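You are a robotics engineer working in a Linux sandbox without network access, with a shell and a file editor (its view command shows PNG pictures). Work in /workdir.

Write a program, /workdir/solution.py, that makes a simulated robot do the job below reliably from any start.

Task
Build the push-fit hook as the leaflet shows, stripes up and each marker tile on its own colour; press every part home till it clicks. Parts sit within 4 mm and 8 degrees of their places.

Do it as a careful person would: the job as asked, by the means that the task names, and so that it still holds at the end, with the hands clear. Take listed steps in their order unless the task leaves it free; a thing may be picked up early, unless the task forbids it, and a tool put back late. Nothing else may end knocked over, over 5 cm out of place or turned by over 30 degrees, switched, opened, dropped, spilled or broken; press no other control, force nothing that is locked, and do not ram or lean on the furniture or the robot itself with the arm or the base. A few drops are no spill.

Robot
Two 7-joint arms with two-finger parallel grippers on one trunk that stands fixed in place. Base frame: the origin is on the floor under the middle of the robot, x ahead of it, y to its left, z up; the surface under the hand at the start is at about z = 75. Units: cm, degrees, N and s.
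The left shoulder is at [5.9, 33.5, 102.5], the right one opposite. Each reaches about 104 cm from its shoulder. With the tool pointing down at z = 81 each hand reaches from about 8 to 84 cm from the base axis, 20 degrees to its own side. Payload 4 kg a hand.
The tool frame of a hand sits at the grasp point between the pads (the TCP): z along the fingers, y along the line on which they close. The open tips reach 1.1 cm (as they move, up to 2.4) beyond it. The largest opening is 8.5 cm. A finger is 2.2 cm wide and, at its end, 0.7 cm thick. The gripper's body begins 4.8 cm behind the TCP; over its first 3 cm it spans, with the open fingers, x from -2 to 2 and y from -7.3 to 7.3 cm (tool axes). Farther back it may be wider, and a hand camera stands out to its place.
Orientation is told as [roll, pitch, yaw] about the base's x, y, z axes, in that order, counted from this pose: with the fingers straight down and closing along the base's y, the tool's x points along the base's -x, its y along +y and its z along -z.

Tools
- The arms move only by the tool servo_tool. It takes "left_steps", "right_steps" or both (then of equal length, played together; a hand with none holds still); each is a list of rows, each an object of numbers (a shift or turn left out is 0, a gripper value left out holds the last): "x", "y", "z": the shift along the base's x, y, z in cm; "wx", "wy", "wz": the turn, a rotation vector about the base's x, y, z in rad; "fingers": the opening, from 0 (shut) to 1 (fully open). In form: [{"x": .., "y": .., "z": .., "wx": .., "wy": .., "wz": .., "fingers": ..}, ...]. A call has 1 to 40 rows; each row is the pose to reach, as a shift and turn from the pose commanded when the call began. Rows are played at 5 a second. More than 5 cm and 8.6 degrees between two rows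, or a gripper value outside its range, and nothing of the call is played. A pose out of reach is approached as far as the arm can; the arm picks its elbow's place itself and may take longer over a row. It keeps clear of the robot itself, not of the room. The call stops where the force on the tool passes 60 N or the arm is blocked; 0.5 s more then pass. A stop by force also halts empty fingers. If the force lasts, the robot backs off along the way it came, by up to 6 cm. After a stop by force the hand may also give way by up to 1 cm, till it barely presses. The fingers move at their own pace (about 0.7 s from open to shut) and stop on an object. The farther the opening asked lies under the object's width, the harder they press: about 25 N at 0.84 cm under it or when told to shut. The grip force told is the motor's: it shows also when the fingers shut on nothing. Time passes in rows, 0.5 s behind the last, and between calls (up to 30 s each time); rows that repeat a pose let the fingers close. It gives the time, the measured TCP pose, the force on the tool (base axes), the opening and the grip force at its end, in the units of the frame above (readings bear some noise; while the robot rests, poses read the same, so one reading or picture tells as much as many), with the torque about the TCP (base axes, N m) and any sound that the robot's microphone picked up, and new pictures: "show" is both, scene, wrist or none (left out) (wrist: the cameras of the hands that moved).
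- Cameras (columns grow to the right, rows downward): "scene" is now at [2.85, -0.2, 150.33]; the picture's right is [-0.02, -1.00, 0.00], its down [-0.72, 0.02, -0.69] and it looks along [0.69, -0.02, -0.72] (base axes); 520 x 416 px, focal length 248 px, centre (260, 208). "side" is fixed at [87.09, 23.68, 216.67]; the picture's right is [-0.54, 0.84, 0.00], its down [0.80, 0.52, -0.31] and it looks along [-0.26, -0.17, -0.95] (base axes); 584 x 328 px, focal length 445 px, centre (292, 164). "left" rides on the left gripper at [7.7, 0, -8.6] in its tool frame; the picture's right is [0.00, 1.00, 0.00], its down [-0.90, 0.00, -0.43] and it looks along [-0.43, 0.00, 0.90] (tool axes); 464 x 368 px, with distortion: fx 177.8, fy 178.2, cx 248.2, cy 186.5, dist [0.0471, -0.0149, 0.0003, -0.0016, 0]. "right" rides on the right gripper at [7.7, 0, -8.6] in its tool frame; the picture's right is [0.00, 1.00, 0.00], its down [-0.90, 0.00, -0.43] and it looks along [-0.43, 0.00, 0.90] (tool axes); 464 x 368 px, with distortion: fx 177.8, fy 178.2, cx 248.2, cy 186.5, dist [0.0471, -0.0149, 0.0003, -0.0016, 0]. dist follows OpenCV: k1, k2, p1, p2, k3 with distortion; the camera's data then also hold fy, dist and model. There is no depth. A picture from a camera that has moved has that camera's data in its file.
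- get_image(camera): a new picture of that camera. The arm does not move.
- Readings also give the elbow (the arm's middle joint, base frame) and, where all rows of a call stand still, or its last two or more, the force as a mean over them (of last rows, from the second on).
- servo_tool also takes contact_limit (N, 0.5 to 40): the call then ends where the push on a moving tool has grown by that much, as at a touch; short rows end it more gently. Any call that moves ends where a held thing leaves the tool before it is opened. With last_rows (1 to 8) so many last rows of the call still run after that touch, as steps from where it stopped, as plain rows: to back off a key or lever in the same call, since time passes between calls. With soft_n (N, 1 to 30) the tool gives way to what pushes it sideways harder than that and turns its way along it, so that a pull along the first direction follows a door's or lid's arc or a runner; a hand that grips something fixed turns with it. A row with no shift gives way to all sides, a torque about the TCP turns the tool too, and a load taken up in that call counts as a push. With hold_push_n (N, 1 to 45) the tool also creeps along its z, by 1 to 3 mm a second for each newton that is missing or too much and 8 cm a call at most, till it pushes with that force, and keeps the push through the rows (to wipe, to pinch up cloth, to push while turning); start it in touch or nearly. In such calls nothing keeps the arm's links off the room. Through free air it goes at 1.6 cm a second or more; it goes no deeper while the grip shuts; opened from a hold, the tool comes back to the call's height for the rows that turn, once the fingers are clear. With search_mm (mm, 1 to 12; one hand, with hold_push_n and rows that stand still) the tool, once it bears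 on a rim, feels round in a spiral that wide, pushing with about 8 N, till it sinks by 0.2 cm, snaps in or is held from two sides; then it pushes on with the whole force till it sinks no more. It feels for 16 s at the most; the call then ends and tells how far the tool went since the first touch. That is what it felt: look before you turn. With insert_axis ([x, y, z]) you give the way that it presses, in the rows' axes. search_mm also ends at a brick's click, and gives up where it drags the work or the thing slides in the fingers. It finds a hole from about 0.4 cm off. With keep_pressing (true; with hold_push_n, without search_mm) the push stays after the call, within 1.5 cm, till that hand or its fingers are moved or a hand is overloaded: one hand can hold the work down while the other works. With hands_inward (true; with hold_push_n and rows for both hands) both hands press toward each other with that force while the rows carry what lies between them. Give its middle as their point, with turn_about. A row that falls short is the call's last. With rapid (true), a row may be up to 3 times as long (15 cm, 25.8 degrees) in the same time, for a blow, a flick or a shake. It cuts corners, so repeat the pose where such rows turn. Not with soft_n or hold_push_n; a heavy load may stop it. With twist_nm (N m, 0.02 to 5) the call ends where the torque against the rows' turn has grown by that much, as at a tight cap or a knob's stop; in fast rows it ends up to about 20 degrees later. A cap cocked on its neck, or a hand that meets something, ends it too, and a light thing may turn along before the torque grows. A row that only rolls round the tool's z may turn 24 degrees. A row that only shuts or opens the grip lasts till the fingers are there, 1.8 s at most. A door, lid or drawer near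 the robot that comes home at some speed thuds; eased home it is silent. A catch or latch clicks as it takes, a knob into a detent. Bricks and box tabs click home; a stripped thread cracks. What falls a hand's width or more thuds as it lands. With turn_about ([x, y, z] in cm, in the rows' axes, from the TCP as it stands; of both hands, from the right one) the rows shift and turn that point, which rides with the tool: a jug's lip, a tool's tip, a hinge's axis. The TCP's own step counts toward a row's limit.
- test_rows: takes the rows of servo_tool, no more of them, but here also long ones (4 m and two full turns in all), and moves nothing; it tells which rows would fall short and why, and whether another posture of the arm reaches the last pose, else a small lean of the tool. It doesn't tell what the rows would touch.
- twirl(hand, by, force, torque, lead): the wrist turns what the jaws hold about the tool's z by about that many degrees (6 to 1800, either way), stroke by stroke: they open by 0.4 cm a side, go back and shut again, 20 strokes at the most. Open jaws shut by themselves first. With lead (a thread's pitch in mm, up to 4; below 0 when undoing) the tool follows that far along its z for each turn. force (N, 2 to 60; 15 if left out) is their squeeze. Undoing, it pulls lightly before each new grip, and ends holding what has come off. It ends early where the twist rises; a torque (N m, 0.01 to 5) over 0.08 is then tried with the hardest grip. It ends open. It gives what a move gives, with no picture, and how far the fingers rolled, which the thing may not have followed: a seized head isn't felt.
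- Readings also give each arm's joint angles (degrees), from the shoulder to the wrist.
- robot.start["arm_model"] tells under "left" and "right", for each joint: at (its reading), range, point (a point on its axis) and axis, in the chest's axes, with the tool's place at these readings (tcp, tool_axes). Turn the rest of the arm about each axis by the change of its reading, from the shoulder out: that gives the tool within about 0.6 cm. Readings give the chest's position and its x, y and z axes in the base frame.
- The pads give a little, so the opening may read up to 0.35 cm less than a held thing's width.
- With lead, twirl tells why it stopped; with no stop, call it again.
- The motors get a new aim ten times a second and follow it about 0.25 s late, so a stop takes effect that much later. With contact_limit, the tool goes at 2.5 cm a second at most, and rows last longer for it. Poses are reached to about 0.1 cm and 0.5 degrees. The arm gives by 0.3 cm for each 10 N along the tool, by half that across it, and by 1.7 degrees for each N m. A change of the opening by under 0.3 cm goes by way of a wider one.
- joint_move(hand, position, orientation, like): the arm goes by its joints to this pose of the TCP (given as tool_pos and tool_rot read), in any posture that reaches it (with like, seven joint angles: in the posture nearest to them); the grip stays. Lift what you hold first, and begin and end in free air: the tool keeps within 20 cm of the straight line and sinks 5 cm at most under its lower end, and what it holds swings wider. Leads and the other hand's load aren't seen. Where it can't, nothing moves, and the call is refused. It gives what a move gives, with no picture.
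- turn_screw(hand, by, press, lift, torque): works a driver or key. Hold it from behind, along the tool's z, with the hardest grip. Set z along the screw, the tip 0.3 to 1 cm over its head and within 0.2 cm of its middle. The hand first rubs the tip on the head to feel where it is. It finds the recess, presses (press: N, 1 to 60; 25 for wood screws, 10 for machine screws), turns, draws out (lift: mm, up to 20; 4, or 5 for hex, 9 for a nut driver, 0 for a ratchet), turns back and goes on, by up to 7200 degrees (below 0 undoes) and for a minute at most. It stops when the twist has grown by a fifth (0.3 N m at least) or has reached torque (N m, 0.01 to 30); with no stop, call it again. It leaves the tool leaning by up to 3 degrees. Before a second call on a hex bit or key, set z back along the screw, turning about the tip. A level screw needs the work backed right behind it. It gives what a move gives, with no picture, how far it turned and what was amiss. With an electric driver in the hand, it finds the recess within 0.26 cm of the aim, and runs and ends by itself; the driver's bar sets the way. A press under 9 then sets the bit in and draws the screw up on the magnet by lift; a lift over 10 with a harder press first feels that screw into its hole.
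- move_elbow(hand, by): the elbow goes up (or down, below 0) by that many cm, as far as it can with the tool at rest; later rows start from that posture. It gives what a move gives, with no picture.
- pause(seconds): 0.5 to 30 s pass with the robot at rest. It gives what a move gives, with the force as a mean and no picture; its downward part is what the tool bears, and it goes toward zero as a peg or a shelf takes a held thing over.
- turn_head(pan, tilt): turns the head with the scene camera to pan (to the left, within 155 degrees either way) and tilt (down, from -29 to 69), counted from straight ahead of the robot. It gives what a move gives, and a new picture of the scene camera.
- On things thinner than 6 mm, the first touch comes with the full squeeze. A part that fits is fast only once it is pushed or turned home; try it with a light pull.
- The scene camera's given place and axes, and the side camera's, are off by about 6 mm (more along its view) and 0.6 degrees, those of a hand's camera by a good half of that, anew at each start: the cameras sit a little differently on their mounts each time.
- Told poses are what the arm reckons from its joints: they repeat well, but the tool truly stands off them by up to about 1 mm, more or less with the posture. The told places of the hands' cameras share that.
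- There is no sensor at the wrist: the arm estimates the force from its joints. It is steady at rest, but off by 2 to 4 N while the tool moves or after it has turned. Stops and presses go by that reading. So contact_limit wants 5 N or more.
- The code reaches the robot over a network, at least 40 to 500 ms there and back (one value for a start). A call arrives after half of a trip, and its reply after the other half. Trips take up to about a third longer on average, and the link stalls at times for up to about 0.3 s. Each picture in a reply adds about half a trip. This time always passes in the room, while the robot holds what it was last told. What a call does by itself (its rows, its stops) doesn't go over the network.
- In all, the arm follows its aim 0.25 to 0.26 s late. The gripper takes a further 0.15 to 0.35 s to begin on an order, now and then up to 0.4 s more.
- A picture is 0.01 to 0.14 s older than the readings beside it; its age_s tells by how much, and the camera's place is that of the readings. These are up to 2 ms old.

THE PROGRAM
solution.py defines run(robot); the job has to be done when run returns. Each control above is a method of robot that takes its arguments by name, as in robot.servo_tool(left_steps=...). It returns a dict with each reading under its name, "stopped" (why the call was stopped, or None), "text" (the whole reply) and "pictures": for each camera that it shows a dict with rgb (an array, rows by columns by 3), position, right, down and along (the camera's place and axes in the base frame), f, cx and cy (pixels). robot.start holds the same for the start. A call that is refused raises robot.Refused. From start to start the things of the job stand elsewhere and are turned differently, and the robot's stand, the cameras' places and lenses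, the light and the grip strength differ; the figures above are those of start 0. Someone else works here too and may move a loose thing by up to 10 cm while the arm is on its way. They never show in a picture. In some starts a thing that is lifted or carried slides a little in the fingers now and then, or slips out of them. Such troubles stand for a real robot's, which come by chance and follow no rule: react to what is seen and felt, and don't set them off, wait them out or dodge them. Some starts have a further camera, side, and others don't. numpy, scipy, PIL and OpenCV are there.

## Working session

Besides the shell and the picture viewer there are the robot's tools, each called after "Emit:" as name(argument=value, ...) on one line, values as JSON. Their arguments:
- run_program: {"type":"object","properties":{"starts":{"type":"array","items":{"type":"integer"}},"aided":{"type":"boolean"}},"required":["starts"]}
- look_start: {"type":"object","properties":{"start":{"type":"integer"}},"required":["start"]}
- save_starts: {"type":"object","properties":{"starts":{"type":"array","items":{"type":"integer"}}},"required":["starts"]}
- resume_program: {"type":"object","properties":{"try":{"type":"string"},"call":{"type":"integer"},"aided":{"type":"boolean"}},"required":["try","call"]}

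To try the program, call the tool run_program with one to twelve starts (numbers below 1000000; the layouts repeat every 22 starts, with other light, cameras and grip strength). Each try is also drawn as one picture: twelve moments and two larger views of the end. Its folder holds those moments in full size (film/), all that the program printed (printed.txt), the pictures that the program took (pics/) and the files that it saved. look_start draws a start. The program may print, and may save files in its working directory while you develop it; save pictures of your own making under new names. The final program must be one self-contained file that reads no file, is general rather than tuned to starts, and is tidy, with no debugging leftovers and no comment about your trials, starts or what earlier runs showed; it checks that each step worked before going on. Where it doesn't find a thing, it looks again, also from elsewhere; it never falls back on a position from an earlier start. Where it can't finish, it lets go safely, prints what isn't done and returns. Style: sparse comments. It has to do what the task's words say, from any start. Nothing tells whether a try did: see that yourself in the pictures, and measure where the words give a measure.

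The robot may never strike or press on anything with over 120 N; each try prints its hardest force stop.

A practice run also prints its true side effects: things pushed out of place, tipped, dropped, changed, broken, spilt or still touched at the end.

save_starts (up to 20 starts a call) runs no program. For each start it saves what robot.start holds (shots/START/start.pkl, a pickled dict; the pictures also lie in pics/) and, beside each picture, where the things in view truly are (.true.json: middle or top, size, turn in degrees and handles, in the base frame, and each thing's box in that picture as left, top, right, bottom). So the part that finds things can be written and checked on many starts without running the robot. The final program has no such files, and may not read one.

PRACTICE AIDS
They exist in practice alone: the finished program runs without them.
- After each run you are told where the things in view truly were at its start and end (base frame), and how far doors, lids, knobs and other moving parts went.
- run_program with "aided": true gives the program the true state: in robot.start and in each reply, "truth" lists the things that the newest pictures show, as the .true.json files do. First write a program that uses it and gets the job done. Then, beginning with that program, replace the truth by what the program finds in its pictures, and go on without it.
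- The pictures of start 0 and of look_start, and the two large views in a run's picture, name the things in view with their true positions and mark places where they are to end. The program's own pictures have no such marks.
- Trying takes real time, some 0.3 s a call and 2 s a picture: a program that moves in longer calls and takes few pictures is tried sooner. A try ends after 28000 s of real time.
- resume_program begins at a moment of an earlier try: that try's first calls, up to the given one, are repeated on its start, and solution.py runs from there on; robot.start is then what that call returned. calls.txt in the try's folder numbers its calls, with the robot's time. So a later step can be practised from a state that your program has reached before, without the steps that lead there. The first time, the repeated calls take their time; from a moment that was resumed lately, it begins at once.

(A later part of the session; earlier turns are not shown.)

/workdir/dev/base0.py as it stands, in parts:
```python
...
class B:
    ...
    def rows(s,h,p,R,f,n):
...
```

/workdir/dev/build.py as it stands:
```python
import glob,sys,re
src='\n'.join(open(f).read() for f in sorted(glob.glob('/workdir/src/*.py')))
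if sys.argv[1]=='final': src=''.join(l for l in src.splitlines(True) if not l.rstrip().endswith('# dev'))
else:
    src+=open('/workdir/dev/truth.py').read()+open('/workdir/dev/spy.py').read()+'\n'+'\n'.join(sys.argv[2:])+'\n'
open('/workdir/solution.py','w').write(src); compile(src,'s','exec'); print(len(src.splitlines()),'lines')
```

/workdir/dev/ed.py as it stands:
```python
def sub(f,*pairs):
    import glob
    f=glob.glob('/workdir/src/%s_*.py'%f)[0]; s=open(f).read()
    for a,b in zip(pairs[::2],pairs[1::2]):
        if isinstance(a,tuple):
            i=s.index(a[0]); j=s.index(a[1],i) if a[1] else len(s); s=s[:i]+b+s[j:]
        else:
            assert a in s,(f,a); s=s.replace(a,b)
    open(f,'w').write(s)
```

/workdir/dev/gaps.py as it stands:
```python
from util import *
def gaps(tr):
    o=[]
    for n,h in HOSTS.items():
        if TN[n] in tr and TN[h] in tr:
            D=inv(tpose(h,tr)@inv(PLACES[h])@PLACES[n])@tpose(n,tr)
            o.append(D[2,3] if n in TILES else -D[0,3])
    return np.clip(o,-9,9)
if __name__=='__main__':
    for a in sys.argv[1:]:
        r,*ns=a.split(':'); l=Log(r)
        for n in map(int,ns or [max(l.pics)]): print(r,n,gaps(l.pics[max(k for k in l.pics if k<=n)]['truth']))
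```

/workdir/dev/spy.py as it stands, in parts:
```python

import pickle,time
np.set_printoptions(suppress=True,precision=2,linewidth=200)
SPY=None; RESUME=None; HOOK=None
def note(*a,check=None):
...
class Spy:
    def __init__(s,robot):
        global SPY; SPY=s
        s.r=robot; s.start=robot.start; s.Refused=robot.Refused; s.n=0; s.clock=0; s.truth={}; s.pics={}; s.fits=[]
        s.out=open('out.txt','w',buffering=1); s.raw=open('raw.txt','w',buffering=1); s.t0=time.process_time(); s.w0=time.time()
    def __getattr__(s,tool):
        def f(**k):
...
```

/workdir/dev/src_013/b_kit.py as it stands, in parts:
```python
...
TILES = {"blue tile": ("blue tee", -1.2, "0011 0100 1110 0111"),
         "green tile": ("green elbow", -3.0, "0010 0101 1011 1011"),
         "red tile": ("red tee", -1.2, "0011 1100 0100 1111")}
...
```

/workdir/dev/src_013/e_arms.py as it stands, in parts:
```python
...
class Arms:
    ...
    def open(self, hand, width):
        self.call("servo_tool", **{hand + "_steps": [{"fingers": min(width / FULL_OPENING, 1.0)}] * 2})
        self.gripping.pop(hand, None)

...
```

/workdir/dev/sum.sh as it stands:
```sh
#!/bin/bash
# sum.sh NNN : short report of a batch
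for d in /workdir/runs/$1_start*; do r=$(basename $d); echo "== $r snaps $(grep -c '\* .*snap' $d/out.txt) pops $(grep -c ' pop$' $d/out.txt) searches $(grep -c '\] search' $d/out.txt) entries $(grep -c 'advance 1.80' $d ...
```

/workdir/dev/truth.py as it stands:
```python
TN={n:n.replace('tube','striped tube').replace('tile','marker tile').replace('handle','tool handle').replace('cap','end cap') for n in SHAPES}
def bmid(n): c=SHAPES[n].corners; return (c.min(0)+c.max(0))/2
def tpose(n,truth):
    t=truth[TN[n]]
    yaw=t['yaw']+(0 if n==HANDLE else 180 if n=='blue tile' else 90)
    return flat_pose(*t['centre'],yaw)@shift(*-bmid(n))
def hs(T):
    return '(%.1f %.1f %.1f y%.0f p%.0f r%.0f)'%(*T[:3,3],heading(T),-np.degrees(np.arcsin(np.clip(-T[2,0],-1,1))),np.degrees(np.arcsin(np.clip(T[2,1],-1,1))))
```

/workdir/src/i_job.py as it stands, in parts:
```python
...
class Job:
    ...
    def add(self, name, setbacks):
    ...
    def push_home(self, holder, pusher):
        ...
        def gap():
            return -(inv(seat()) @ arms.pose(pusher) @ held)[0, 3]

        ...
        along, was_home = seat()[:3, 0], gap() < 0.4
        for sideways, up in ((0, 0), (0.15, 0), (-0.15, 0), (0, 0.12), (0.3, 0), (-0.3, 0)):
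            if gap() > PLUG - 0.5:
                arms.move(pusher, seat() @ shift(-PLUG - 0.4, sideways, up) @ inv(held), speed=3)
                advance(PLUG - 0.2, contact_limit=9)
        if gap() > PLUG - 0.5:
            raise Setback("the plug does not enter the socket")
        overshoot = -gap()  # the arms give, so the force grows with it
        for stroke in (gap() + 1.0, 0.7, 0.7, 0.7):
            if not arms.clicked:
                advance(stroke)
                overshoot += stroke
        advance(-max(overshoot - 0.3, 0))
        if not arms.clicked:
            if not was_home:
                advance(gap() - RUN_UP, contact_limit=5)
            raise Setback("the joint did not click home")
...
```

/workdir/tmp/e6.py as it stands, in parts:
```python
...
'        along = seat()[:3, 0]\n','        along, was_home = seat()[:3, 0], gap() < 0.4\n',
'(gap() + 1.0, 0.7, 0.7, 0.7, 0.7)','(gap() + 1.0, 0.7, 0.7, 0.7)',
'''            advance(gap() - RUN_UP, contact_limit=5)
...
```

```bash
cd /workdir; dev/sum.sh 013; OMP_NUM_THREADS=1 python dev/gaps.py $(ls runs | grep ^013); grep -h "\] joint" runs/013*/out.txt | grep -v "joint handle" | sed 's/ \[.*//' | awk '{print $NF}' | sort -n | sed -n '1p;$p'; grep -h "advance -" runs/013_start*/out.txt | awk '{print $4}' | sort | uniq -c
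```

```text
== 013_start26 snaps 13 pops 0 searches 0 entries 11 carries 18
[65 132s] SETBACK orange tube the red tile is not where it was
== 013_start27 snaps 13 pops 0 searches 0 entries 12 carries 15
== 013_start28 snaps 13 pops 0 searches 0 entries 10 carries 19
[104 198s] SETBACK orange tube the orange tube is not where it was
[359 725s] SETBACK black elbow the right fingers are 0.0 cm apart instead of 2.8
== 013_start29 snaps 13 pops 0 searches 0 entries 10 carries 16
== 013_start30 snaps 13 pops 0 searches 0 entries 10 carries 15
== 013_start32 snaps 13 pops 0 searches 1 entries 10 carries 17
[140 254s] REFUSED joint_move it found no way there; nothing moved
[326 595s] SETBACK yellow tube the left fingers are 0.0 cm apart instead of 2.8
[544 973s]   * servo_tool stopped in row 5 (right hand): it sank and bears again, or is held from two sides; the commanded pose is now the measured one snap
[544 973s] search ['heard: snap', 'stopped in row 5 (right hand): it sank and bears again, or is held from two sides; the commanded pose is now the measured one']
== 013_start33 snaps 13 pops 0 searches 0 entries 10 carries 17
[163 358s] SETBACK purple tube the left fingers are 0.0 cm apart instead of 2.8
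== 013_start34 snaps 13 pops 0 searches 0 entries 10 carries 17
013_start26 623 [-0.06  0.05  0.05  0.03 -0.03  0.05 -0.02  0.02 -0.    0.09  0.    0.    0.  ]
013_start27 540 [ 0.04 -0.04  0.06  0.01  0.05  0.05 -0.03 -0.    0.   -0.01  0.    0.    0.  ]
013_start28 680 [ 0.03 -0.05  0.05  0.05  0.04 -0.05 -0.    0.08  0.   -0.02  0.    0.    0.  ]
013_start29 561 [ 0.04 -0.05  0.05  0.07  0.    0.05  0.02 -0.05  0.1  -0.02  0.    0.    0.  ]
013_start30 538 [ 0.04  0.05 -0.05  0.03 -0.03  0.05 -0.02  0.02  0.1  -0.02  0.    0.    0.  ]
013_start32 612 [ 0.06 -0.05  0.03  0.04  0.01  0.01  0.08  0.04  0.05 -0.05  0.    0.    0.  ]
013_start33 600 [-0.06  0.05  0.05 -0.05 -0.06  0.05 -0.   -0.01  0.    0.09  0.    0.    0.  ]
013_start34 567 [ 0.    0.01  0.    0.07 -0.01  0.09  0.   -0.07  0.12  0.02  0.    0.    0.  ]
-0.12
0.10
     66 -0.70
     12 -1.40
      2 -2.10
```

View /workdir/runs/013_start28/film.png

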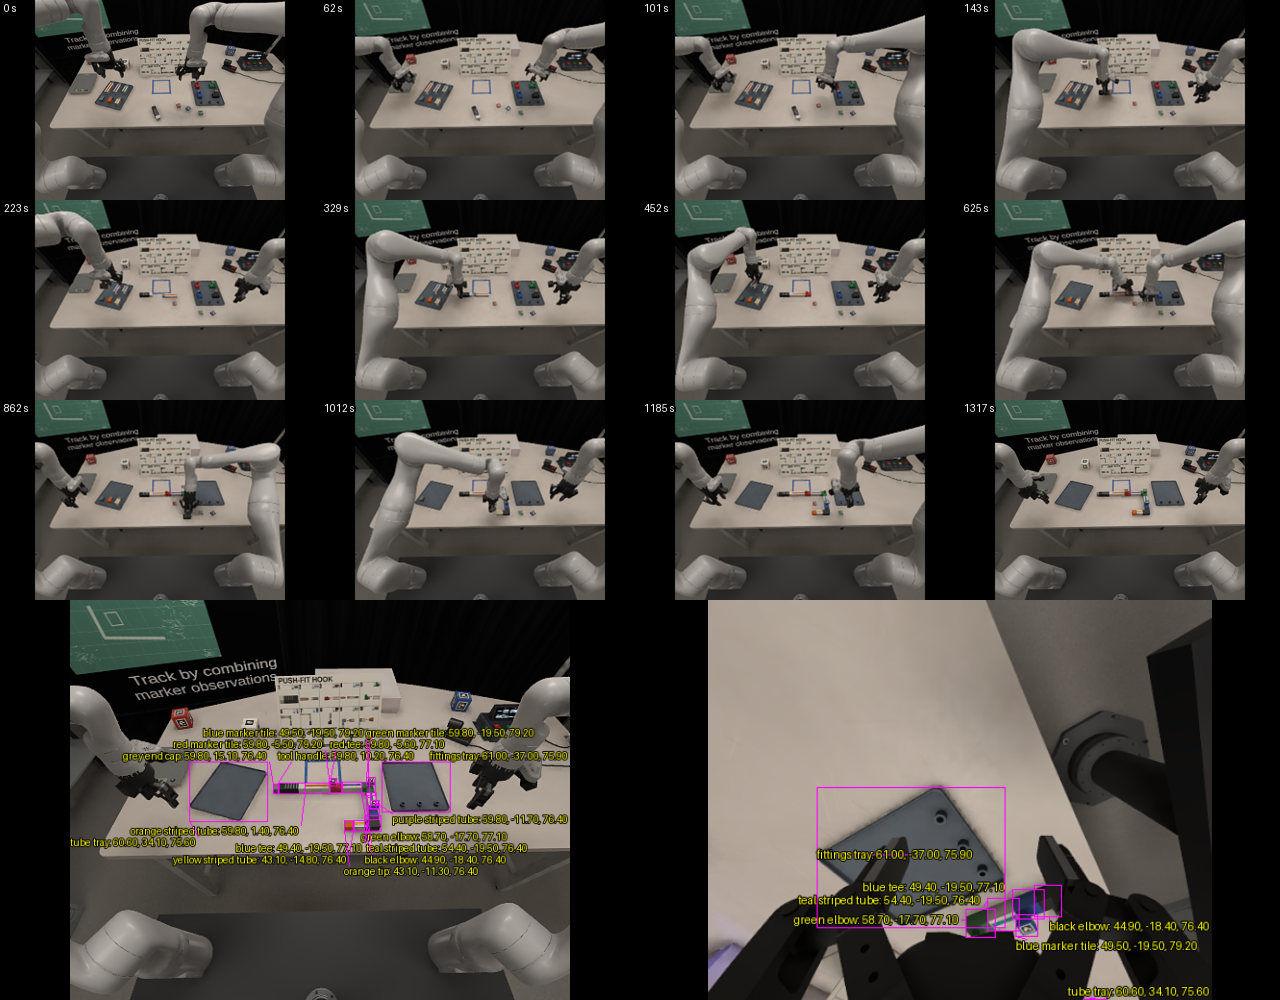

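```bash
cd /workdir && for r in 28 32 33; do grep -B4 -A8 "fingers are 0.0" runs/013_start$r/out.txt | cut -c1-150; echo; done; for r in 26 27; do grep -B5 -A3 -E "advance 1.80 \[-(2|1\.[5-9])" runs/013_start$r/out.txt | cut -c1-120; done; grep -h -B6 "advance -2.10" runs/013*/out.txt | cut -c1-120
```

```text
[349 699s] ===== black elbow
[349 699s] carry black elbow right (56.9 -40.6 78.1 y-91 p0 r-0) (40.0 -16.8 77.7 y-90 p-0 r0)
[355 715s] tracked black elbow 0.71 [0.01 1.34] ERR [ 0.    0.12 -0.  ] y0.6 t0/90
[359 725s]   * servo_tool stopped in row 9 (right hand): the held thing left the tool; the commanded pose is now the measured one None
[359 725s] SETBACK black elbow the right fingers are 0.0 cm apart instead of 2.8
[384 760s] inspected black elbow 0.02 (46.4 -28.0 76.4 y3 p0 r-0) ERR [-15.95   8.77  -0.4 ] y53.7 t0/90
[384 760s] sighting black elbow 0.61 (59.6 -35.3 76.8 y-51 p0 r-0) ERR [ 0.09  0.18 -0.  ] y-0.0 t180/90
[390 780s] inspected black elbow 0.70 (59.5 -35.3 76.8 y-50 p0 r-0) ERR [0.05 0.14 0.  ] y0.5 t180/90
[390 780s] ===== black elbow
[390 780s] carry black elbow right (59.0 -34.7 78.5 y-50 p-30 r-0) (47.4 0.0 80.2 y-45 p60 r0)
[394 792s] tracked black elbow 0.70 [0.08 0.51] ERR [ 0.    0.18 -0.  ] y0.0 t180/90
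[399 802s] in hand black elbow [0.72 0.75] [-0.06  0.02 -0.02] 1.24 ERR [ 0.1   0.01 -0.04] y-0.6 t89/180
[401 809s] set down 0.12

[316 573s] tracked handle 0.79 [0.24 0.23] ERR [ 0.05 -0.    0.  ] y0.0 t0/0
[316 573s] ===== yellow tube
[316 573s] carry yellow tube left (57.4 41.7 78.1 y151 p0 r-0) (47.7 -3.2 77.7 y99 p0 r0)
[322 585s] tracked yellow tube 0.65 [0.05 0.19] ERR [-0.09  0.13 -0.  ] y0.3 t0/90
[326 595s] SETBACK yellow tube the left fingers are 0.0 cm apart instead of 2.8
[353 636s] inspected yellow tube 0.17 (48.1 -7.5 77.6 y-162 p27 r-63) ERR [  0.53 -10.57  -0.84] y-84.5 t88/180
[353 636s] sighting yellow tube 0.54 (47.4 4.2 79.0 y-79 p90 r-0) ERR [-0.04  0.18 -0.02] y-0.5 t90/180
[360 653s] inspected yellow tube 0.52 (47.4 4.1 79.0 y-79 p90 r0) ERR [-0.01  0.12 -0.02] y-0.9 t90/180
[360 653s] ===== yellow tube
[360 653s] carry yellow tube left (47.4 4.1 78.8 y11 p-0 r-0) (47.5 10.5 78.8 y45 p-0 r0)
[365 673s] tracked yellow tube 0.50 [0.06 0.11] ERR [-0.06  0.14 -0.02] y-1.0 t90/180
[370 681s] in hand yellow tube [0.51 0.54] [-0.1   0.04  0.02] -0.84 ERR [ 0.03  0.07 -0.05] y-0.2 t90/180
[372 684s] set down 0.19

[154 334s] ===== purple tube
[154 334s] carry purple tube left (69.5 34.5 78.4 y-177 p-15 r-0) (63.1 -15.4 78.0 y-90 p-15 r0)
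[160 351s] tracked purple tube 0.70 [0.1 0. ] ERR [-0.27 -0.1   0.  ] y0.2 t0/90
[163 358s]   * servo_tool stopped in row 8 (left hand): the held thing left the tool; the commanded pose is now the measured one None
[163 358s] SETBACK purple tube the left fingers are 0.0 cm apart instead of 2.8
[188 407s] inspected purple tube 0.62 (73.0 34.7 76.8 y3 p-0 r-0) ERR [-0.09 -0.09  0.  ] y0.2 t0/90
[195 426s] inspected grey cap 0.51 (58.2 40.2 76.8 y3 p-0 r0) ERR [-0.1 -0.1  0. ] y-0.4 t0/90
[195 426s] sighting grey cap 0.42 (58.1 40.2 76.8 y7 p0 r0) ERR [-0.24 -0.05 -0.  ] y4.1 t0/90
[201 448s] inspected grey cap 0.49 (58.2 40.2 76.8 y3 p-0 r-0) ERR [-0.11 -0.13  0.  ] y0.1 t0/90
[201 448s] ===== purple tube
[201 448s] carry purple tube left (69.6 34.5 78.4 y-177 p-15 r0) (62.9 -14.2 78.0 y-90 p-15 r0)
[205 464s] tracked purple tube 0.66 [0.17 0.26] ERR [-0.25 -0.13  0.  ] y0.5 t0/90
[210 476s] in hand purple tube [0.51 0.54] [ 0.07 -0.08 -0.03] 0.27 ERR [-0.06 -0.18 -0.08] y0.3 t0/90

[258 506s] tracked green elbow 0.80 [0.05 0.42] ERR [-0.09  0.03  0.  ] y0.3 t0/90
[258 506s] tracked handle 0.66 [0.01 0.04] ERR [0.02 0.   0.  ] y-0.2 t0/0
[261 512s] gripped 0.64 [0.04 0.05 0.  ] ERR [-0.09 -0.04  0.  ] y0.9 t0/90
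[261 512s] host 0.14 [-0.01  0.03 -0.  ] ERR [0.13 0.03 0.  ] y-0.2 t0/90
[263 515s]   * servo_tool stopped in row 5 (right hand): the force on the tool changed by as much as was asked; the comm
[263 515s] advance 1.80 [-1.97  0.03 -0.02] False -0.60 -0.60
[265 518s] advance 1.80 [-0.57  0.18  0.04] False -1.30 -1.40
[266 519s]   * servo_tool None snap
[266 519s] advance 1.57 [-0.01  0.17 -0.01] True -7.70 5.20
[200 436s] tracked green elbow 0.79 [0.1  0.45] ERR [ 0.09  0.   -0.  ] y0.4 t0/90
[200 436s] tracked handle 0.67 [0.01 0.05] ERR [-0.02 -0.15 -0.  ] y-0.1 t0/0
[203 441s] gripped 0.69 [ 0.02 -0.02 -0.  ] ERR [ 0.05  0.   -0.  ] y-0.6 t0/90
[203 441s] host 0.18 [ 0.04 -0.02 -0.  ] ERR [-0.13  0.   -0.01] y-0.1 t0/90
[205 445s]   * servo_tool stopped in row 4 (right hand): the force on the tool changed by as much as was asked; the comm
[205 445s] advance 1.80 [-2.07 -0.02 -0.01] False -2.27 1.37
[207 448s]   * servo_tool stopped in row 5 (right hand): the force on the tool changed by as much as was asked; the comm
[207 448s] advance 1.80 [-2.03  0.32 -0.04] False -1.09 -0.36
[209 451s] advance 1.80 [-0.58 -0.16 -0.01] False 0.71 -0.13
[210 453s]   * servo_tool None snap
[210 453s] advance 1.58 [-0.04 -0.17  0.01] True -5.99 6.70
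[380 809s] host 0.86 [-0.02 -0.15 -0.  ] ERR [-0.17 -0.09 -0.  ] y0.6 t0/90
[382 812s] advance 1.80 [-0.95  0.01 -0.02] False -4.63 3.04
[383 814s] advance 1.95 [-0.27 -0.13  0.02] False -12.28 10.22
[384 816s] advance 0.70 [ 0.14 -0.25 -0.03] False -12.60 13.59
[385 817s]   * servo_tool None snap
[385 817s] advance 0.70 [ 0.39 -0.32 -0.04] True -18.53 13.72
[386 819s] advance -2.10 [ 0.31 -0.28  0.  ] True -1.28 4.31
--
[407 777s] host 0.84 [ 0.05 -0.08 -0.  ] ERR [0.01 0.   0.  ] y-0.5 t0/90
[409 780s] advance 1.80 [-0.99  0.01 -0.02] False -2.26 2.94
[410 782s] advance 1.99 [-0.3  -0.12 -0.02] False -11.55 11.41
[411 783s] advance 0.70 [ 0.1  -0.2  -0.01] False -12.15 13.59
[412 784s]   * servo_tool None snap
[412 784s] advance 0.70 [ 0.29 -0.28 -0.05] True -17.09 15.03
[413 786s] advance -2.10 [ 0.26 -0.22 -0.03] True -0.21 5.17
```

```bash
cd /workdir && cat > tmp/e8.py <<'EOF'
import sys; sys.path.insert(0,'dev')
from ed import sub
sub('i','(gap() + 1.0, 0.7, 0.7, 0.7)','(gap() + 1.0, 0.7, 0.7, 0.7, 0.7)')
s=open('dev/spy.py').read()
s=s.replace('HOOK=None','HOOK=None; DROP=0')
s=s.replace('''            s.n+=1
''','''            s.n+=1
            if DROP and tool=='servo_tool' and 'carry' in [f.name for f in traceback.extract_stack()]:
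                (h,(n,_)),=s.job.held.items(); rows=k[h+'_steps']
                if n not in s.dropped and np.hypot(rows[-1]['x'],rows[-1]['y'])>3:
                    s.dropped.add(n)
                    if s.rng.random()<(max(DROP,.7) if n in TILES else DROP):
                        i=int(s.rng.integers(1,len(rows))); k[h+'_steps']=(rows[:i]+[dict(r,fingers=.6) for r in rows[i:i+3]])[:40]
                        s.r.servo_tool(**k); s.n+=1; k={h+'_steps':[{'fingers':0.0}]*2}; note('TEST DROP',n,i,len(rows))
''')
s=s.replace('import pickle,time','import pickle,time,traceback').replace("s.fits=[]\n","s.fits=[]; s.dropped=set(); s.rng=np.random.default_rng(int(np.asarray(robot.start['pictures']['left']['rgb']).sum()) if DROP else 0)\n")
open('dev/spy.py','w').write(s)
EOF
python tmp/e8.py; python dev/build.py dev ATTEMPTS=5 DROP=0.4
```

```text
1881 lines
```

Emit:
run_program(starts=[35,36,38,39,40,41,42], aided=true)

```text
start 35: the program ran to its end; ended at 2138 s after 990 calls; force stops 0; side effects: none; picture: runs/014_start35/film.png
truly, at the start (base frame, cm): tool handle middle [55.0, 14.1, 76.4], turned -46.0 degrees; orange striped tube middle [68.9, 45.5, 76.8], turned -104.0 degrees; red tee middle [68.0, -25.4, 77.5], turned -90.0 degrees; purple striped tube middle [68.4, 39.1, 76.8], turned -104.0 degrees; green elbow middle [68.1, -37.5, 77.5], turned -90.0 degrees; teal striped tube middle [67.9, 32.6, 76.8], turned -104.0 degrees; blue tee middle [58.5, -25.4, 77.5], turned -90.0 degrees; black elbow middle [58.6, -37.5, 76.8], turned -90.0 degrees; yellow striped tube middle [56.1, 35.4, 76.8], turned -104.0 degrees; orange tip middle [57.2, 41.8, 76.8], turned -104.0 degrees; grey end cap middle [57.6, 48.3, 76.8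], turned -104.0 degrees; red marker tile middle [41.5, -2.9, 76.2], turned -34.0 degrees; green marker tile middle [45.3, -30.7, 76.2], turned -99.0 degrees; blue marker tile middle [43.9, -46.0, 76.2], turned -45.0 degrees; tube tray middle [63.0, 40.4, 75.6], turned -104.0 degrees; table scale tare button middle [64.4, 62.0, 76.9], slid to -0.0 (shut 0.0, open 0.2)
truly, at the end (base frame, cm): tool handle middle [64.7, 15.1, 76.4], turned 92.0 degrees; orange striped tube middle [64.9, 6.4, 76.4], turned 2.0 degrees; red tee middle [65.2, -0.7, 77.1], turned 2.0 degrees; purple striped tube middle [65.3, -6.8, 76.4], turned 2.0 degrees; green elbow middle [64.4, -12.8, 77.1], turned 2.0 degrees; teal striped tube middle [60.2, -14.7, 76.4], turned -88.0 degrees; blue tee middle [55.1, -14.8, 77.1], turned -88.0 degrees; black elbow middle [50.5, -13.8, 76.4], turned -88.0 degrees; yellow striped tube middle [48.7, -10.4, 76.4], turned -178.0 degrees; orange tip middle [48.6, -6.8, 76.4], turned -180.0 degrees; grey end cap middle [64.6, 20.0, 76.4], turned -178.0 degrees; red marker tile middle [65.2, -0.6, 79.2], turned 1.0 degrees; green marker tile middle [65.5, -14.5, 79.2], turned 1.0 degrees; blue marker tile middle [55.2, -14.8, 79.2], turned -88.0 degrees; tube tray middle [63.0, 40.4, 75.6], turned -104.0 degrees; fittings tray middle [61.0, -32.0, 75.9], turned -90.0 degrees
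truly, parts that move: table scale tare button slides from 0 (shut) to 2 (open) mm: -0 at the start, -0 to -0 on the way, -0 at the end
orange tube: the left fingers are 0.0 cm apart instead of 2.8
purple tube: the left fingers are 0.0 cm apart instead of 2.8
purple tube: the purple tube is not where it was
green elbow: the right fingers are 0.0 cm apart instead of 5.0
teal tube: the left fingers are 0.0 cm apart instead of 2.8
blue tee: the right fingers are 0.0 cm apart instead of 2.8
yellow tube: the left fingers are 0.0 cm apart instead of 2.8
orange tip: the left fingers are 0.0 cm apart instead of 2.8
grey cap: the left fingers are 0.0 cm apart instead of 2.8
grey cap: the left fingers are 0.0 cm apart instead of 2.8
green tile: the right fingers are 0.0 cm apart instead of 2.8
calls 990 clock 2138 cpu 164 wall 3294

start 36: the program ran to its end; ended at 1932 s after 1020 calls; force stops 0; side effects: none; picture: runs/014_start36/film.png
truly, at the start (base frame, cm): tool handle middle [65.4, -8.7, 76.4], turned -106.0 degrees; orange striped tube middle [77.7, 40.6, 76.8], turned -103.0 degrees; red tee middle [78.1, -29.7, 77.5], turned -88.0 degrees; purple striped tube middle [77.2, 34.2, 76.8], turned -103.0 degrees; green elbow middle [78.6, -41.8, 77.5], turned -88.0 degrees; teal striped tube middle [76.8, 27.7, 76.8], turned -103.0 degrees; blue tee middle [68.6, -30.0, 77.5], turned -88.0 degrees; black elbow middle [69.1, -42.1, 76.8], turned -88.0 degrees; yellow striped tube middle [65.0, 30.4, 76.8], turned -103.0 degrees; orange tip middle [66.0, 36.7, 76.8], turned -103.0 degrees; grey end cap middle [66.3, 43.2, 76.8], turned -103.0 degrees; red marker tile middle [55.4, -41.9, 76.2], turned 116.0 degrees; green marker tile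 middle [56.8, -34.8, 76.0], turned -177.0 degrees; blue marker tile middle [59.7, -20.0, 76.2], turned 168.0 degrees; fittings tray middle [71.3, -36.5, 75.9], turned -88.0 degrees
truly, at the end (base frame, cm): tool handle middle [64.7, 12.3, 76.4], turned 96.0 degrees; orange striped tube middle [65.6, 3.6, 76.4], turned 6.0 degrees; red tee middle [66.3, -3.4, 77.1], turned 6.0 degrees; purple striped tube middle [67.0, -9.5, 76.4], turned 6.0 degrees; green elbow middle [66.5, -15.5, 77.1], turned 6.0 degrees; teal striped tube middle [62.5, -17.8, 76.4], turned -84.0 degrees; blue tee middle [57.4, -18.3, 77.1], turned -84.0 degrees; black elbow middle [52.8, -17.7, 76.4], turned -84.0 degrees; yellow striped tube middle [50.6, -14.4, 76.4], turned -174.0 degrees; orange tip middle [50.3, -10.8, 76.4], turned -175.0 degrees; grey end cap middle [64.2, 17.2, 76.4], turned -174.0 degrees; red marker tile middle [55.4, -41.9, 76.2], turned 116.0 degrees; green marker tile middle [60.8, -1.8, 76.2], turned 146.0 degrees; blue marker tile middle [57.5, -18.3, 79.2], turned -84.0 degrees; fittings tray middle [71.3, -36.5, 75.9], turned -88.0 degrees; tube tray middle [71.8, 35.4, 75.6], turned -103.0 degrees
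truly, parts that move: table scale tare button slides from 0 (shut) to 2 (open) mm: -0 at the start, -0 to -0 on the way, -0 at the end
orange tube: the right fingers are 0.0 cm apart instead of 2.8
orange tube: the orange tube is not where it was
orange tube: the left fingers are 0.0 cm apart instead of 2.8
red tee: the right fingers are 0.0 cm apart instead of 2.8
green elbow: the right fingers are 0.0 cm apart instead of 5.0
yellow tube: the left fingers are 0.0 cm apart instead of 2.8
yellow tube: the right hand stopped 5.0 cm and 84 degrees short of its goal
orange tip: the left fingers are 0.0 cm apart instead of 2.8
green tile: the right fingers are 0.0 cm apart instead of 2.8
green tile: no hand can move the green tile from where it lies
green tile: no hand can move the green tile from where it lies
green tile: no hand can move the green tile from where it lies
green tile: no hand can move the green tile from where it lies
Not fitted: green tile, red tile
calls 1020 clock 1932 cpu 155 wall 3063

start 38: the program ran to its end; ended at 853 s after 441 calls; force stops 0; side effects: none; picture: runs/014_start38/film.png
truly, at the start (base frame, cm): tool handle middle [54.0, -0.5, 76.4], turned -170.0 degrees; orange striped tube middle [63.9, 39.5, 76.8], turned -112.0 degrees; red tee middle [63.3, -32.5, 77.5], turned -93.0 degrees; purple striped tube middle [62.5, 33.2, 76.8], turned -112.0 degrees; green elbow middle [62.8, -44.6, 77.5], turned -93.0 degrees; teal striped tube middle [61.0, 26.9, 76.8], turned -112.0 degrees; blue tee middle [53.8, -32.0, 77.5], turned -93.0 degrees; black elbow middle [53.3, -44.1, 76.8], turned -93.0 degrees; yellow striped tube middle [49.8, 31.4, 76.8], turned -112.0 degrees; orange tip middle [51.8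, 37.5, 76.8], turned -112.0 degrees; grey end cap middle [53.1, 43.9, 76.8], turned -112.0 degrees; red marker tile middle [38.4, -15.5, 76.2], turned -14.0 degrees; green marker tile middle [33.5, -10.2, 76.2], turned 117.0 degrees; blue marker tile middle [53.3, -22.6, 76.2], turned -21.0 degrees; tube tray middle [57.3, 35.3, 75.6], turned -112.0 degrees; table scale tare button middle [59.4, 57.0, 76.9], slid to -0.0 (shut 0.0, open 0.2)
truly, at the end (base frame, cm): tool handle middle [64.0, 8.9, 76.4], turned 90.0 degrees; orange striped tube middle [64.0, 0.1, 76.4], turned 0.0 degrees; red tee middle [64.0, -6.9, 77.1], turned 0.0 degrees; purple striped tube middle [47.5, 2.4, 79.7], turned -45.0 degrees; green elbow middle [62.8, -44.6, 77.5], turned -93.0 degrees; teal striped tube middle [61.0, 26.9, 76.8], turned -112.0 degrees; blue tee middle [53.8, -32.0, 77.5], turned -93.0 degrees; black elbow middle [53.3, -44.1, 76.8], turned -93.0 degrees; yellow striped tube middle [49.8, 31.4, 76.8], turned -112.0 degrees; orange tip middle [51.8, 37.5, 76.8], turned -112.0 degrees; grey end cap middle [53.1, 43.9, 76.8], turned -112.0 degrees; red marker tile middle [38.4, -15.5, 76.2], turned -14.0 degrees; green marker tile middle [33.5, -10.2, 76.2], turned 117.0 degrees; blue marker tile middle [42.1, -28.9, 76.2], turned -74.0 degrees; fittings tray middle [56.0, -38.8, 75.9], turned -93.0 degrees; tube tray middle [57.3, 35.3, 75.6], turned -112.0 degrees
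truly, parts that move: table scale tare button slides from 0 (shut) to 2 (open) mm: -0 at the start, -0 to -0 on the way, -0 at the end
orange tube: the right fingers are 0.0 cm apart instead of 2.8
orange tube: the left fingers are 0.0 cm apart instead of 2.8
purple tube: the left fingers are 0.0 cm apart instead of 2.8
purple tube: the purple tube is not where it was
purple tube: the purple tube is not where it was
purple tube: the purple tube is not where it was
purple tube: the purple tube is not where it was
Not fitted: purple tube, green elbow, teal tube, blue tee, black elbow, yellow tube, orange tip, grey cap, blue tile, green tile, red tile
calls 441 clock 853 cpu 156 wall 1321

start 39: the program ran to its end; ended at 1894 s after 978 calls; force stops 0; side effects: none; picture: runs/014_start39/film.png
truly, at the start (base frame, cm): tool handle middle [37.9, -37.0, 76.4], turned -95.0 degrees; orange striped tube middle [61.2, 34.3, 76.8], turned -95.0 degrees; red tee middle [63.0, -35.4, 77.5], turned -90.0 degrees; purple striped tube middle [61.7, 27.9, 76.8], turned -95.0 degrees; green elbow middle [63.1, -47.5, 77.5], turned -90.0 degrees; teal striped tube middle [62.2, 21.4, 76.8], turned -95.0 degrees; blue tee middle [53.5, -35.4, 77.5], turned -90.0 degrees; black elbow middle [53.6, -47.5, 76.8], turned -90.0 degrees; yellow striped tube middle [50.2, 22.4, 76.8], turned -95.0 degrees; orange tip middle [50.2, 28.8, 76.8], turned -95.0 degrees; grey end cap middle [49.6, 35.3, 76.8], turned -95.0 degrees; red marker tile middle [40.4, -8.9, 76.2], turned -123.0 degrees; green marker tile middle [52.4, -17.0, 76.2], turned 135.0 degrees; blue marker tile middle [41.1, -51.5, 76.2], turned 75.0 degrees; fittings tray middle [56.0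, -42.0, 75.9], turned -90.0 degrees; tube tray middle [56.2, 28.3, 75.6], turned -95.0 degrees
truly, at the end (base frame, cm): tool handle middle [56.7, 4.8, 76.4], turned 91.0 degrees; orange striped tube middle [56.8, -4.0, 76.4], turned 1.0 degrees; red tee middle [56.9, -11.1, 77.1], turned 1.0 degrees; purple striped tube middle [56.9, -17.1, 76.4], turned 1.0 degrees; green elbow middle [55.9, -23.1, 77.1], turned 1.0 degrees; teal striped tube middle [51.6, -25.0, 76.4], turned -89.0 degrees; blue tee middle [46.6, -25.0, 77.1], turned -90.0 degrees; black elbow middle [42.0, -23.9, 76.4], turned -90.0 degrees; yellow striped tube middle [40.2, -20.4, 76.4], turned -180.0 degrees; orange tip middle [40.2, -16.9, 76.4], turned 180.0 degrees; grey end cap middle [56.6, 9.7, 76.4], turned -179.0 degrees; red marker tile middle [56.9, -11.0, 79.2], turned 1.0 degrees; green marker tile middle [57.0, -24.9, 79.2], turned 1.0 degrees; blue marker tile middle [46.7, -25.0, 79.2], turned -89.0 degrees; fittings tray middle [56.0, -42.0, 75.9], turned -90.0 degrees; tube tray middle [56.2, 28.3, 75.6], turned -95.0 degrees
truly, parts that move: table scale tare button slides from 0 (shut) to 2 (open) mm: -0 at the start, -0 to -0 on the way, -0 at the end
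orange tube: the right fingers are 0.0 cm apart instead of 2.8
orange tube: the right fingers are 0.0 cm apart instead of 2.8
orange tube: the orange tube is not where it was
red tee: the right fingers are 0.0 cm apart instead of 2.8
teal tube: the left fingers are 0.0 cm apart instead of 2.8
teal tube: the teal tube was not found
teal tube: the teal tube was not found
teal tube: the teal tube was not found
calls 978 clock 1894 cpu 206 wall 3049

start 40: the program ran to its end; ended at 882 s after 427 calls; force stops 0; side effects: none; picture: runs/014_start40/film.png
truly, at the start (base frame, cm): tool handle middle [39.3, -39.4, 76.4], turned -68.0 degrees; orange striped tube middle [62.5, 31.5, 76.8], turned -98.0 degrees; red tee middle [63.0, -40.4, 77.5], turned -90.0 degrees; purple striped tube middle [62.6, 25.0, 76.8], turned -98.0 degrees; green elbow middle [63.1, -52.5, 77.5], turned -90.0 degrees; teal striped tube middle [62.7, 18.5, 76.8], turned -98.0 degrees; blue tee middle [53.5, -40.4, 77.5], turned -90.0 degrees; black elbow middle [53.6, -52.5, 76.8], turned -90.0 degrees; yellow striped tube middle [50.8, 20.1, 76.8], turned -98.0 degrees; orange tip middle [51.2, 26.5, 76.8], turned -98.0 degrees; grey end cap middle [50.9, 33.0, 76.8], turned -98.0 degrees; red marker tile middle [41.7, -8.2, 76.2], turned -137.0 degrees; green marker tile middle [44.1, -17.3, 76.2], turned 2.0 degrees; blue marker tile middle [45.1, -27.5, 76.2], turned 71.0 degrees; tube tray middle [57.1, 25.7, 75.6], turned -98.0 degrees; fittings tray middle [56.0, -47.0, 75.9], turned -90.0 degrees
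truly, at the end (base frame, cm): tool handle middle [61.3, 1.6, 76.4], turned 85.0 degrees; orange striped tube middle [60.6, -7.2, 76.4], turned -5.0 degrees; red tee middle [60.1, -14.2, 77.1], turned -5.0 degrees; purple striped tube middle [72.8, -3.2, 76.4], turned -170.0 degrees; green elbow middle [63.1, -52.5, 77.5], turned -90.0 degrees; teal striped tube middle [62.7, 18.5, 76.8], turned -98.0 degrees; blue tee middle [53.5, -40.4, 77.5], turned -90.0 degrees; black elbow middle [53.6, -52.5, 76.8], turned -90.0 degrees; yellow striped tube middle [50.8, 20.1, 76.8], turned -98.0 degrees; orange tip middle [51.2, 26.5, 76.8], turned -98.0 degrees; grey end cap middle [50.9, 33.0, 76.8], turned -98.0 degrees; red marker tile middle [41.7, -8.2, 76.2], turned -137.0 degrees; green marker tile middle [49.9, -5.8, 76.2], turned 0.0 degrees; blue marker tile middle [67.0, -30.0, 76.2], turned 30.0 degrees; fittings tray middle [56.0, -47.0, 75.9], turned -90.0 degrees; table scale tare button middle [59.4, 47.0, 76.9], slid to -0.0 (shut 0.0, open 0.2)
truly, parts that move: table scale tare button slides from 0 (shut) to 2 (open) mm: -0 at the start, -0 to -0 on the way, -0 at the end
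orange tube: the right fingers are 0.0 cm apart instead of 2.8
orange tube: the left fingers are 0.0 cm apart instead of 2.8
purple tube: the left fingers are 0.0 cm apart instead of 2.8
purple tube: the purple tube was not found
purple tube: the purple tube was not found
purple tube: the purple tube was not found
purple tube: the purple tube was not found
Not fitted: purple tube, green elbow, teal tube, blue tee, black elbow, yellow tube, orange tip, grey cap, blue tile, green tile, red tile
calls 427 clock 882 cpu 94 wall 1286

start 41: the program ran to its end; ended at 478 s after 270 calls; force stops 0; side effects: none; picture: runs/014_start41/film.png
truly, at the start (base frame, cm): tool handle middle [48.0, -13.0, 76.4], turned 76.0 degrees; orange striped tube middle [67.9, 32.5, 76.8], turned -102.0 degrees; red tee middle [68.0, -32.9, 77.5], turned -88.0 degrees; purple striped tube middle [67.5, 26.0, 76.8], turned -102.0 degrees; green elbow middle [68.5, -45.0, 77.5], turned -88.0 degrees; teal striped tube middle [67.1, 19.5, 76.8], turned -102.0 degrees; blue tee middle [58.5, -33.2, 77.5], turned -88.0 degrees; black elbow middle [59.0, -45.2, 76.8], turned -88.0 degrees; yellow striped tube middle [55.3, 22.1, 76.8], turned -102.0 degrees; orange tip middle [56.2, 28.5, 76.8], turned -102.0 degrees; grey end cap middle [56.5, 35.0, 76.8], turned -102.0 degrees; red marker tile middle [54.5, -10.0, 76.2], turned -157.0 degrees; green marker tile middle [42.2, -22.7, 76.2], turned 66.0 degrees; blue marker tile middle [47.7, -57.5, 76.2], turned -143.0 degrees; fittings tray middle [61.2, -39.7, 75.9], turned -88.0 degrees; tube tray middle [62.1, 27.2, 75.6], turned -102.0 degrees
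truly, at the end (base frame, cm): tool handle middle [48.0, -13.0, 76.4], turned 76.0 degrees; orange striped tube middle [67.9, 32.5, 76.8], turned -102.0 degrees; red tee middle [68.0, -32.9, 77.5], turned -88.0 degrees; purple striped tube middle [67.5, 26.0, 76.8], turned -102.0 degrees; green elbow middle [68.5, -45.0, 77.5], turned -88.0 degrees; teal striped tube middle [67.1, 19.5, 76.8], turned -102.0 degrees; blue tee middle [58.5, -33.2, 77.5], turned -88.0 degrees; black elbow middle [59.0, -45.2, 76.8], turned -88.0 degrees; yellow striped tube middle [55.3, 22.1, 76.8], turned -102.0 degrees; orange tip middle [56.2, 28.5, 76.8], turned -102.0 degrees; grey end cap middle [56.5, 35.0, 76.8], turned -102.0 degrees; red marker tile middle [54.9, -8.2, 76.2], turned 20.0 degrees; green marker tile middle [40.5, -33.0, 76.2], turned 60.0 degrees; blue marker tile middle [47.7, -57.5, 76.2], turned -143.0 degrees; fittings tray middle [61.2, -39.7, 75.9], turned -88.0 degrees; table scale tare button middle [64.4, 52.0, 76.9], slid to -0.0 (shut 0.0, open 0.2)
truly, parts that move: table scale tare button slides from 0 (shut) to 2 (open) mm: -0 at the start, -0 to -0 on the way, -0 at the end
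orange tube: the right fingers are 0.0 cm apart instead of 2.8
orange tube: no hand can move the red tile from where it lies
orange tube: no hand can move the red tile from where it lies
orange tube: no hand can move the red tile from where it lies
orange tube: no hand can move the red tile from where it lies
Not fitted: orange tube, red tee, purple tube, green elbow, teal tube, blue tee, black elbow, yellow tube, orange tip, grey cap, blue tile, green tile, red tile
calls 270 clock 478 cpu 91 wall 744

start 42: the program ran to its end; ended at 953 s after 489 calls; force stops 0; side effects: none; picture: runs/014_start42/film.png
truly, at the start (base frame, cm): tool handle middle [52.2, -10.2, 76.4], turned -140.0 degrees; orange striped tube middle [60.3, 35.8, 76.8], turned -83.0 degrees; red tee middle [63.0, -35.4, 77.5], turned -90.0 degrees; purple striped tube middle [62.0, 29.6, 76.8], turned -83.0 degrees; green elbow middle [63.1, -47.5, 77.5], turned -90.0 degrees; teal striped tube middle [63.8, 23.4, 76.8], turned -83.0 degrees; blue tee middle [53.5, -35.4, 77.5], turned -90.0 degrees; black elbow middle [53.6, -47.5, 76.8], turned -90.0 degrees; yellow striped tube middle [51.9, 21.9, 76.8], turned -83.0 degrees; orange tip middle [50.6, 28.2, 76.8], turned -83.0 degrees; grey end cap middle [48.7, 34.4, 76.8], turned -83.0 degrees; red marker tile middle [34.8, -39.7, 76.2], turned 101.0 degrees; green marker tile middle [35.9, -48.6, 76.2], turned -90.0 degrees; blue marker tile middle [41.1, -21.5, 76.2], turned -106.0 degrees; fittings tray middle [56.0, -42.0, 75.9], turned -90.0 degrees; tube tray middle [56.5, 28.9, 75.6], turned -83.0 degrees
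truly, at the end (base frame, cm): tool handle middle [65.8, 6.3, 76.4], turned 75.0 degrees; orange striped tube middle [63.5, -2.2, 76.4], turned -15.0 degrees; red tee middle [61.6, -9.0, 77.1], turned -15.0 degrees; purple striped tube middle [52.4, -3.5, 76.4], turned -120.0 degrees; green elbow middle [63.1, -47.5, 77.5], turned -90.0 degrees; teal striped tube middle [64.1, 23.4, 76.8], turned -89.0 degrees; blue tee middle [53.5, -35.4, 77.5], turned -90.0 degrees; black elbow middle [53.6, -47.5, 76.8], turned -90.0 degrees; yellow striped tube middle [51.9, 21.9, 76.8], turned -83.0 degrees; orange tip middle [50.6, 28.2, 76.8], turned -83.0 degrees; grey end cap middle [48.7, 34.4, 76.8], turned -83.0 degrees; red marker tile middle [34.8, -39.7, 76.2], turned 101.0 degrees; green marker tile middle [35.9, -48.6, 76.2], turned -90.0 degrees; blue marker tile middle [41.7, -27.3, 76.0], turned -169.0 degrees; fittings tray middle [56.0, -42.0, 75.9], turned -90.0 degrees; table scale tare button middle [59.4, 52.0, 76.9], slid to -0.0 (shut 0.0, open 0.2)
truly, parts that move: table scale tare button slides from 0 (shut) to 2 (open) mm: -0 at the start, -0 to -0 on the way, -0 at the end
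orange tube: the right fingers are 0.0 cm apart instead of 2.8
orange tube: the left fingers are 0.0 cm apart instead of 2.8
orange tube: the orange tube is not where it was
orange tube: the left fingers are 0.0 cm apart instead of 2.8
purple tube: the left fingers are 0.0 cm apart instead of 2.8
purple tube: the purple tube was not found
purple tube: the purple tube was not found
purple tube: the purple tube was not found
purple tube: the purple tube was not found
Not fitted: purple tube, green elbow, teal tube, blue tee, black elbow, yellow tube, orange tip, grey cap, blue tile, green tile, red tile
calls 489 clock 953 cpu 115 wall 1485
```

```bash
cd /workdir
for r in 36 38 41; do echo == $r; tail -n 40 runs/014_start$r/out.txt | grep -v "\* servo" | cut -c1-150 | tail -n $([ $r = 38 ] && echo 30 || echo 7); done; for r in 40 42; do echo == $r; tail -n 7 runs/014_start$r/out.txt | cut -c1-150; done
```

```text
== 36
[968 1844s] ===== green tile
[974 1852s] inspected green tile 0.76 (60.8 -1.8 75.6 y-124 p0 r0) ERR [0.05 0.05 0.  ] y-0.4 t180/180
[974 1852s] SETBACK green tile no hand can move the green tile from where it lies
[1011 1914s] inspected green tile 0.75 (60.8 -1.7 75.6 y-124 p-0 r-0) ERR [ 0.04  0.06 -0.  ] y-0.4 t180/180
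[1011 1914s] ===== green tile
[1017 1922s] inspected green tile 0.77 (60.8 -1.7 75.6 y-124 p0 r0) ERR [0.05 0.05 0.  ] y-0.3 t180/180
[1017 1922s] SETBACK green tile no hand can move the green tile from where it lies
== 38
[262 485s] in hand purple tube [0.71 0.74] [ 0.02 -0.16 -0.1 ] 1.66 ERR [0.03 0.13 0.01] y116.2 t178/90
[264 492s] set down 0.21
[272 501s] inspected purple tube 0.64 (49.4 0.5 76.4 y135 p1 r-2) ERR [ 0.1   0.16 -0.03] y-90.1 t177/90
[272 501s] carry purple tube left (48.2 1.7 78.1 y135 p-29 r-2) (48.7 3.7 80.8 y45 p60 r0)
[276 522s] tracked purple tube 0.39 [0.14 1.14] ERR [ 0.02  0.28 -0.03] y-91.3 t177/90
[276 522s] SETBACK purple tube the purple tube is not where it was
[314 574s] inspected purple tube 0.64 (49.5 0.5 76.3 y135 p1 r-4) ERR [ 0.14  0.15 -0.09] y-90.2 t176/90
[314 574s] ===== purple tube
[314 574s] carry purple tube right (48.7 1.2 77.9 y-45 p44 r4) (46.4 3.6 81.4 y-45 p-45 r-0)
[319 602s] tracked purple tube 0.85 [0.03 0.08] ERR [ 0.13  0.13 -0.09] y-90.1 t176/90
[324 612s] in hand purple tube [0.6  0.63] [ 0.2   0.09 -0.13] 0.21 ERR [0.07 0.17 0.1 ] y89.9 t90/180
[326 618s] set down 0.21
[336 630s] inspected purple tube 0.51 (47.6 2.5 82.5 y136 p90 r0) ERR [0.08 0.05 0.03] y90.6 t90/180
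[336 630s] carry purple tube right (48.8 1.3 80.8 y-44 p60 r-0) (64.1 -14.5 78.1 y-90 p-30 r0)
[340 647s] tracked purple tube 0.40 [0.02 1.25] ERR [0.08 0.08 0.03] y89.4 t90/180
[340 647s] SETBACK purple tube the purple tube is not where it was
[378 702s] inspected purple tube 0.52 (47.6 2.5 82.5 y-46 p90 r0) ERR [0.11 0.12 0.03] y-91.2 t90/180
[378 702s] sighting purple tube 0.51 (47.6 2.5 82.5 y45 p90 r0) ERR [0.06 0.14 0.03] y-0.4 t90/180
[384 721s] inspected purple tube 0.53 (47.6 2.5 82.5 y-46 p90 r-0) ERR [0.09 0.1  0.03] y-90.9 t90/180
[384 721s] ===== purple tube
[384 721s] carry purple tube right (46.6 3.5 81.2 y-46 p-45 r-0) (64.1 -14.2 77.8 y90 p45 r-0)
[389 743s] tracked purple tube 0.25 [0.05 1.3 ] ERR [0.14 0.07 0.03] y-89.6 t90/180
[389 743s] SETBACK purple tube the purple tube is not where it was
[427 804s] inspected purple tube 0.51 (47.6 2.5 82.5 y-46 p90 r0) ERR [0.08 0.11 0.03] y-91.2 t90/180
[427 804s] sighting purple tube 0.51 (47.6 2.5 82.5 y44 p90 r-0) ERR [0.05 0.12 0.03] y-0.5 t90/180
[433 824s] inspected purple tube 0.55 (47.6 2.5 82.5 y-46 p90 r0) ERR [0.09 0.11 0.03] y-91.1 t90/180
[433 824s] ===== purple tube
[433 824s] carry purple tube right (46.6 3.5 81.2 y-46 p-45 r0) (64.1 -14.2 77.8 y90 p45 r-0)
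[438 845s] tracked purple tube 0.26 [0.09 1.8 ] ERR [0.16 0.05 0.03] y-89.3 t90/180
[438 845s] SETBACK purple tube the purple tube is not where it was
== 41
[222 392s] inspected red tile 0.75 (54.9 -8.3 75.6 y-160 p0 r0) ERR [ 0.  -0.1 -0. ] y90.4 t180/180
[222 392s] SETBACK orange tube no hand can move the red tile from where it lies
[259 455s] inspected orange tube 0.73 (71.6 31.5 76.8 y-12 p0 r-0) ERR [ 0.01 -0.21  0.  ] y-0.4 t0/90
[259 455s] ===== orange tube
[259 455s] site (43.0 17.0 76.4 y120 p0 r0)
[266 466s] inspected red tile 0.75 (54.9 -8.3 75.6 y-160 p0 r0) ERR [-0.01 -0.1  -0.  ] y90.4 t180/180
[266 466s] SETBACK orange tube no hand can move the red tile from where it lies
== 40
[368 762s] inspected purple tube 0.15 (61.6 -15.2 77.5 y-9 p4 r58) ERR [ -8.46 -12.17   0.95] y70.8 t122/90
[368 762s] ===== purple tube
[368 762s] SETBACK purple tube the purple tube was not found
[397 819s] ===== purple tube
[397 819s] SETBACK purple tube the purple tube was not found
[425 871s] ===== purple tube
[425 871s] SETBACK purple tube the purple tube was not found
== 42
[402 797s] SETBACK purple tube the purple tube was not found
[431 842s] ===== purple tube
[431 842s] SETBACK purple tube the purple tube was not found
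[459 892s] ===== purple tube
[459 892s] SETBACK purple tube the purple tube was not found
[487 942s] ===== purple tube
[487 942s] SETBACK purple tube the purple tube was not found
```

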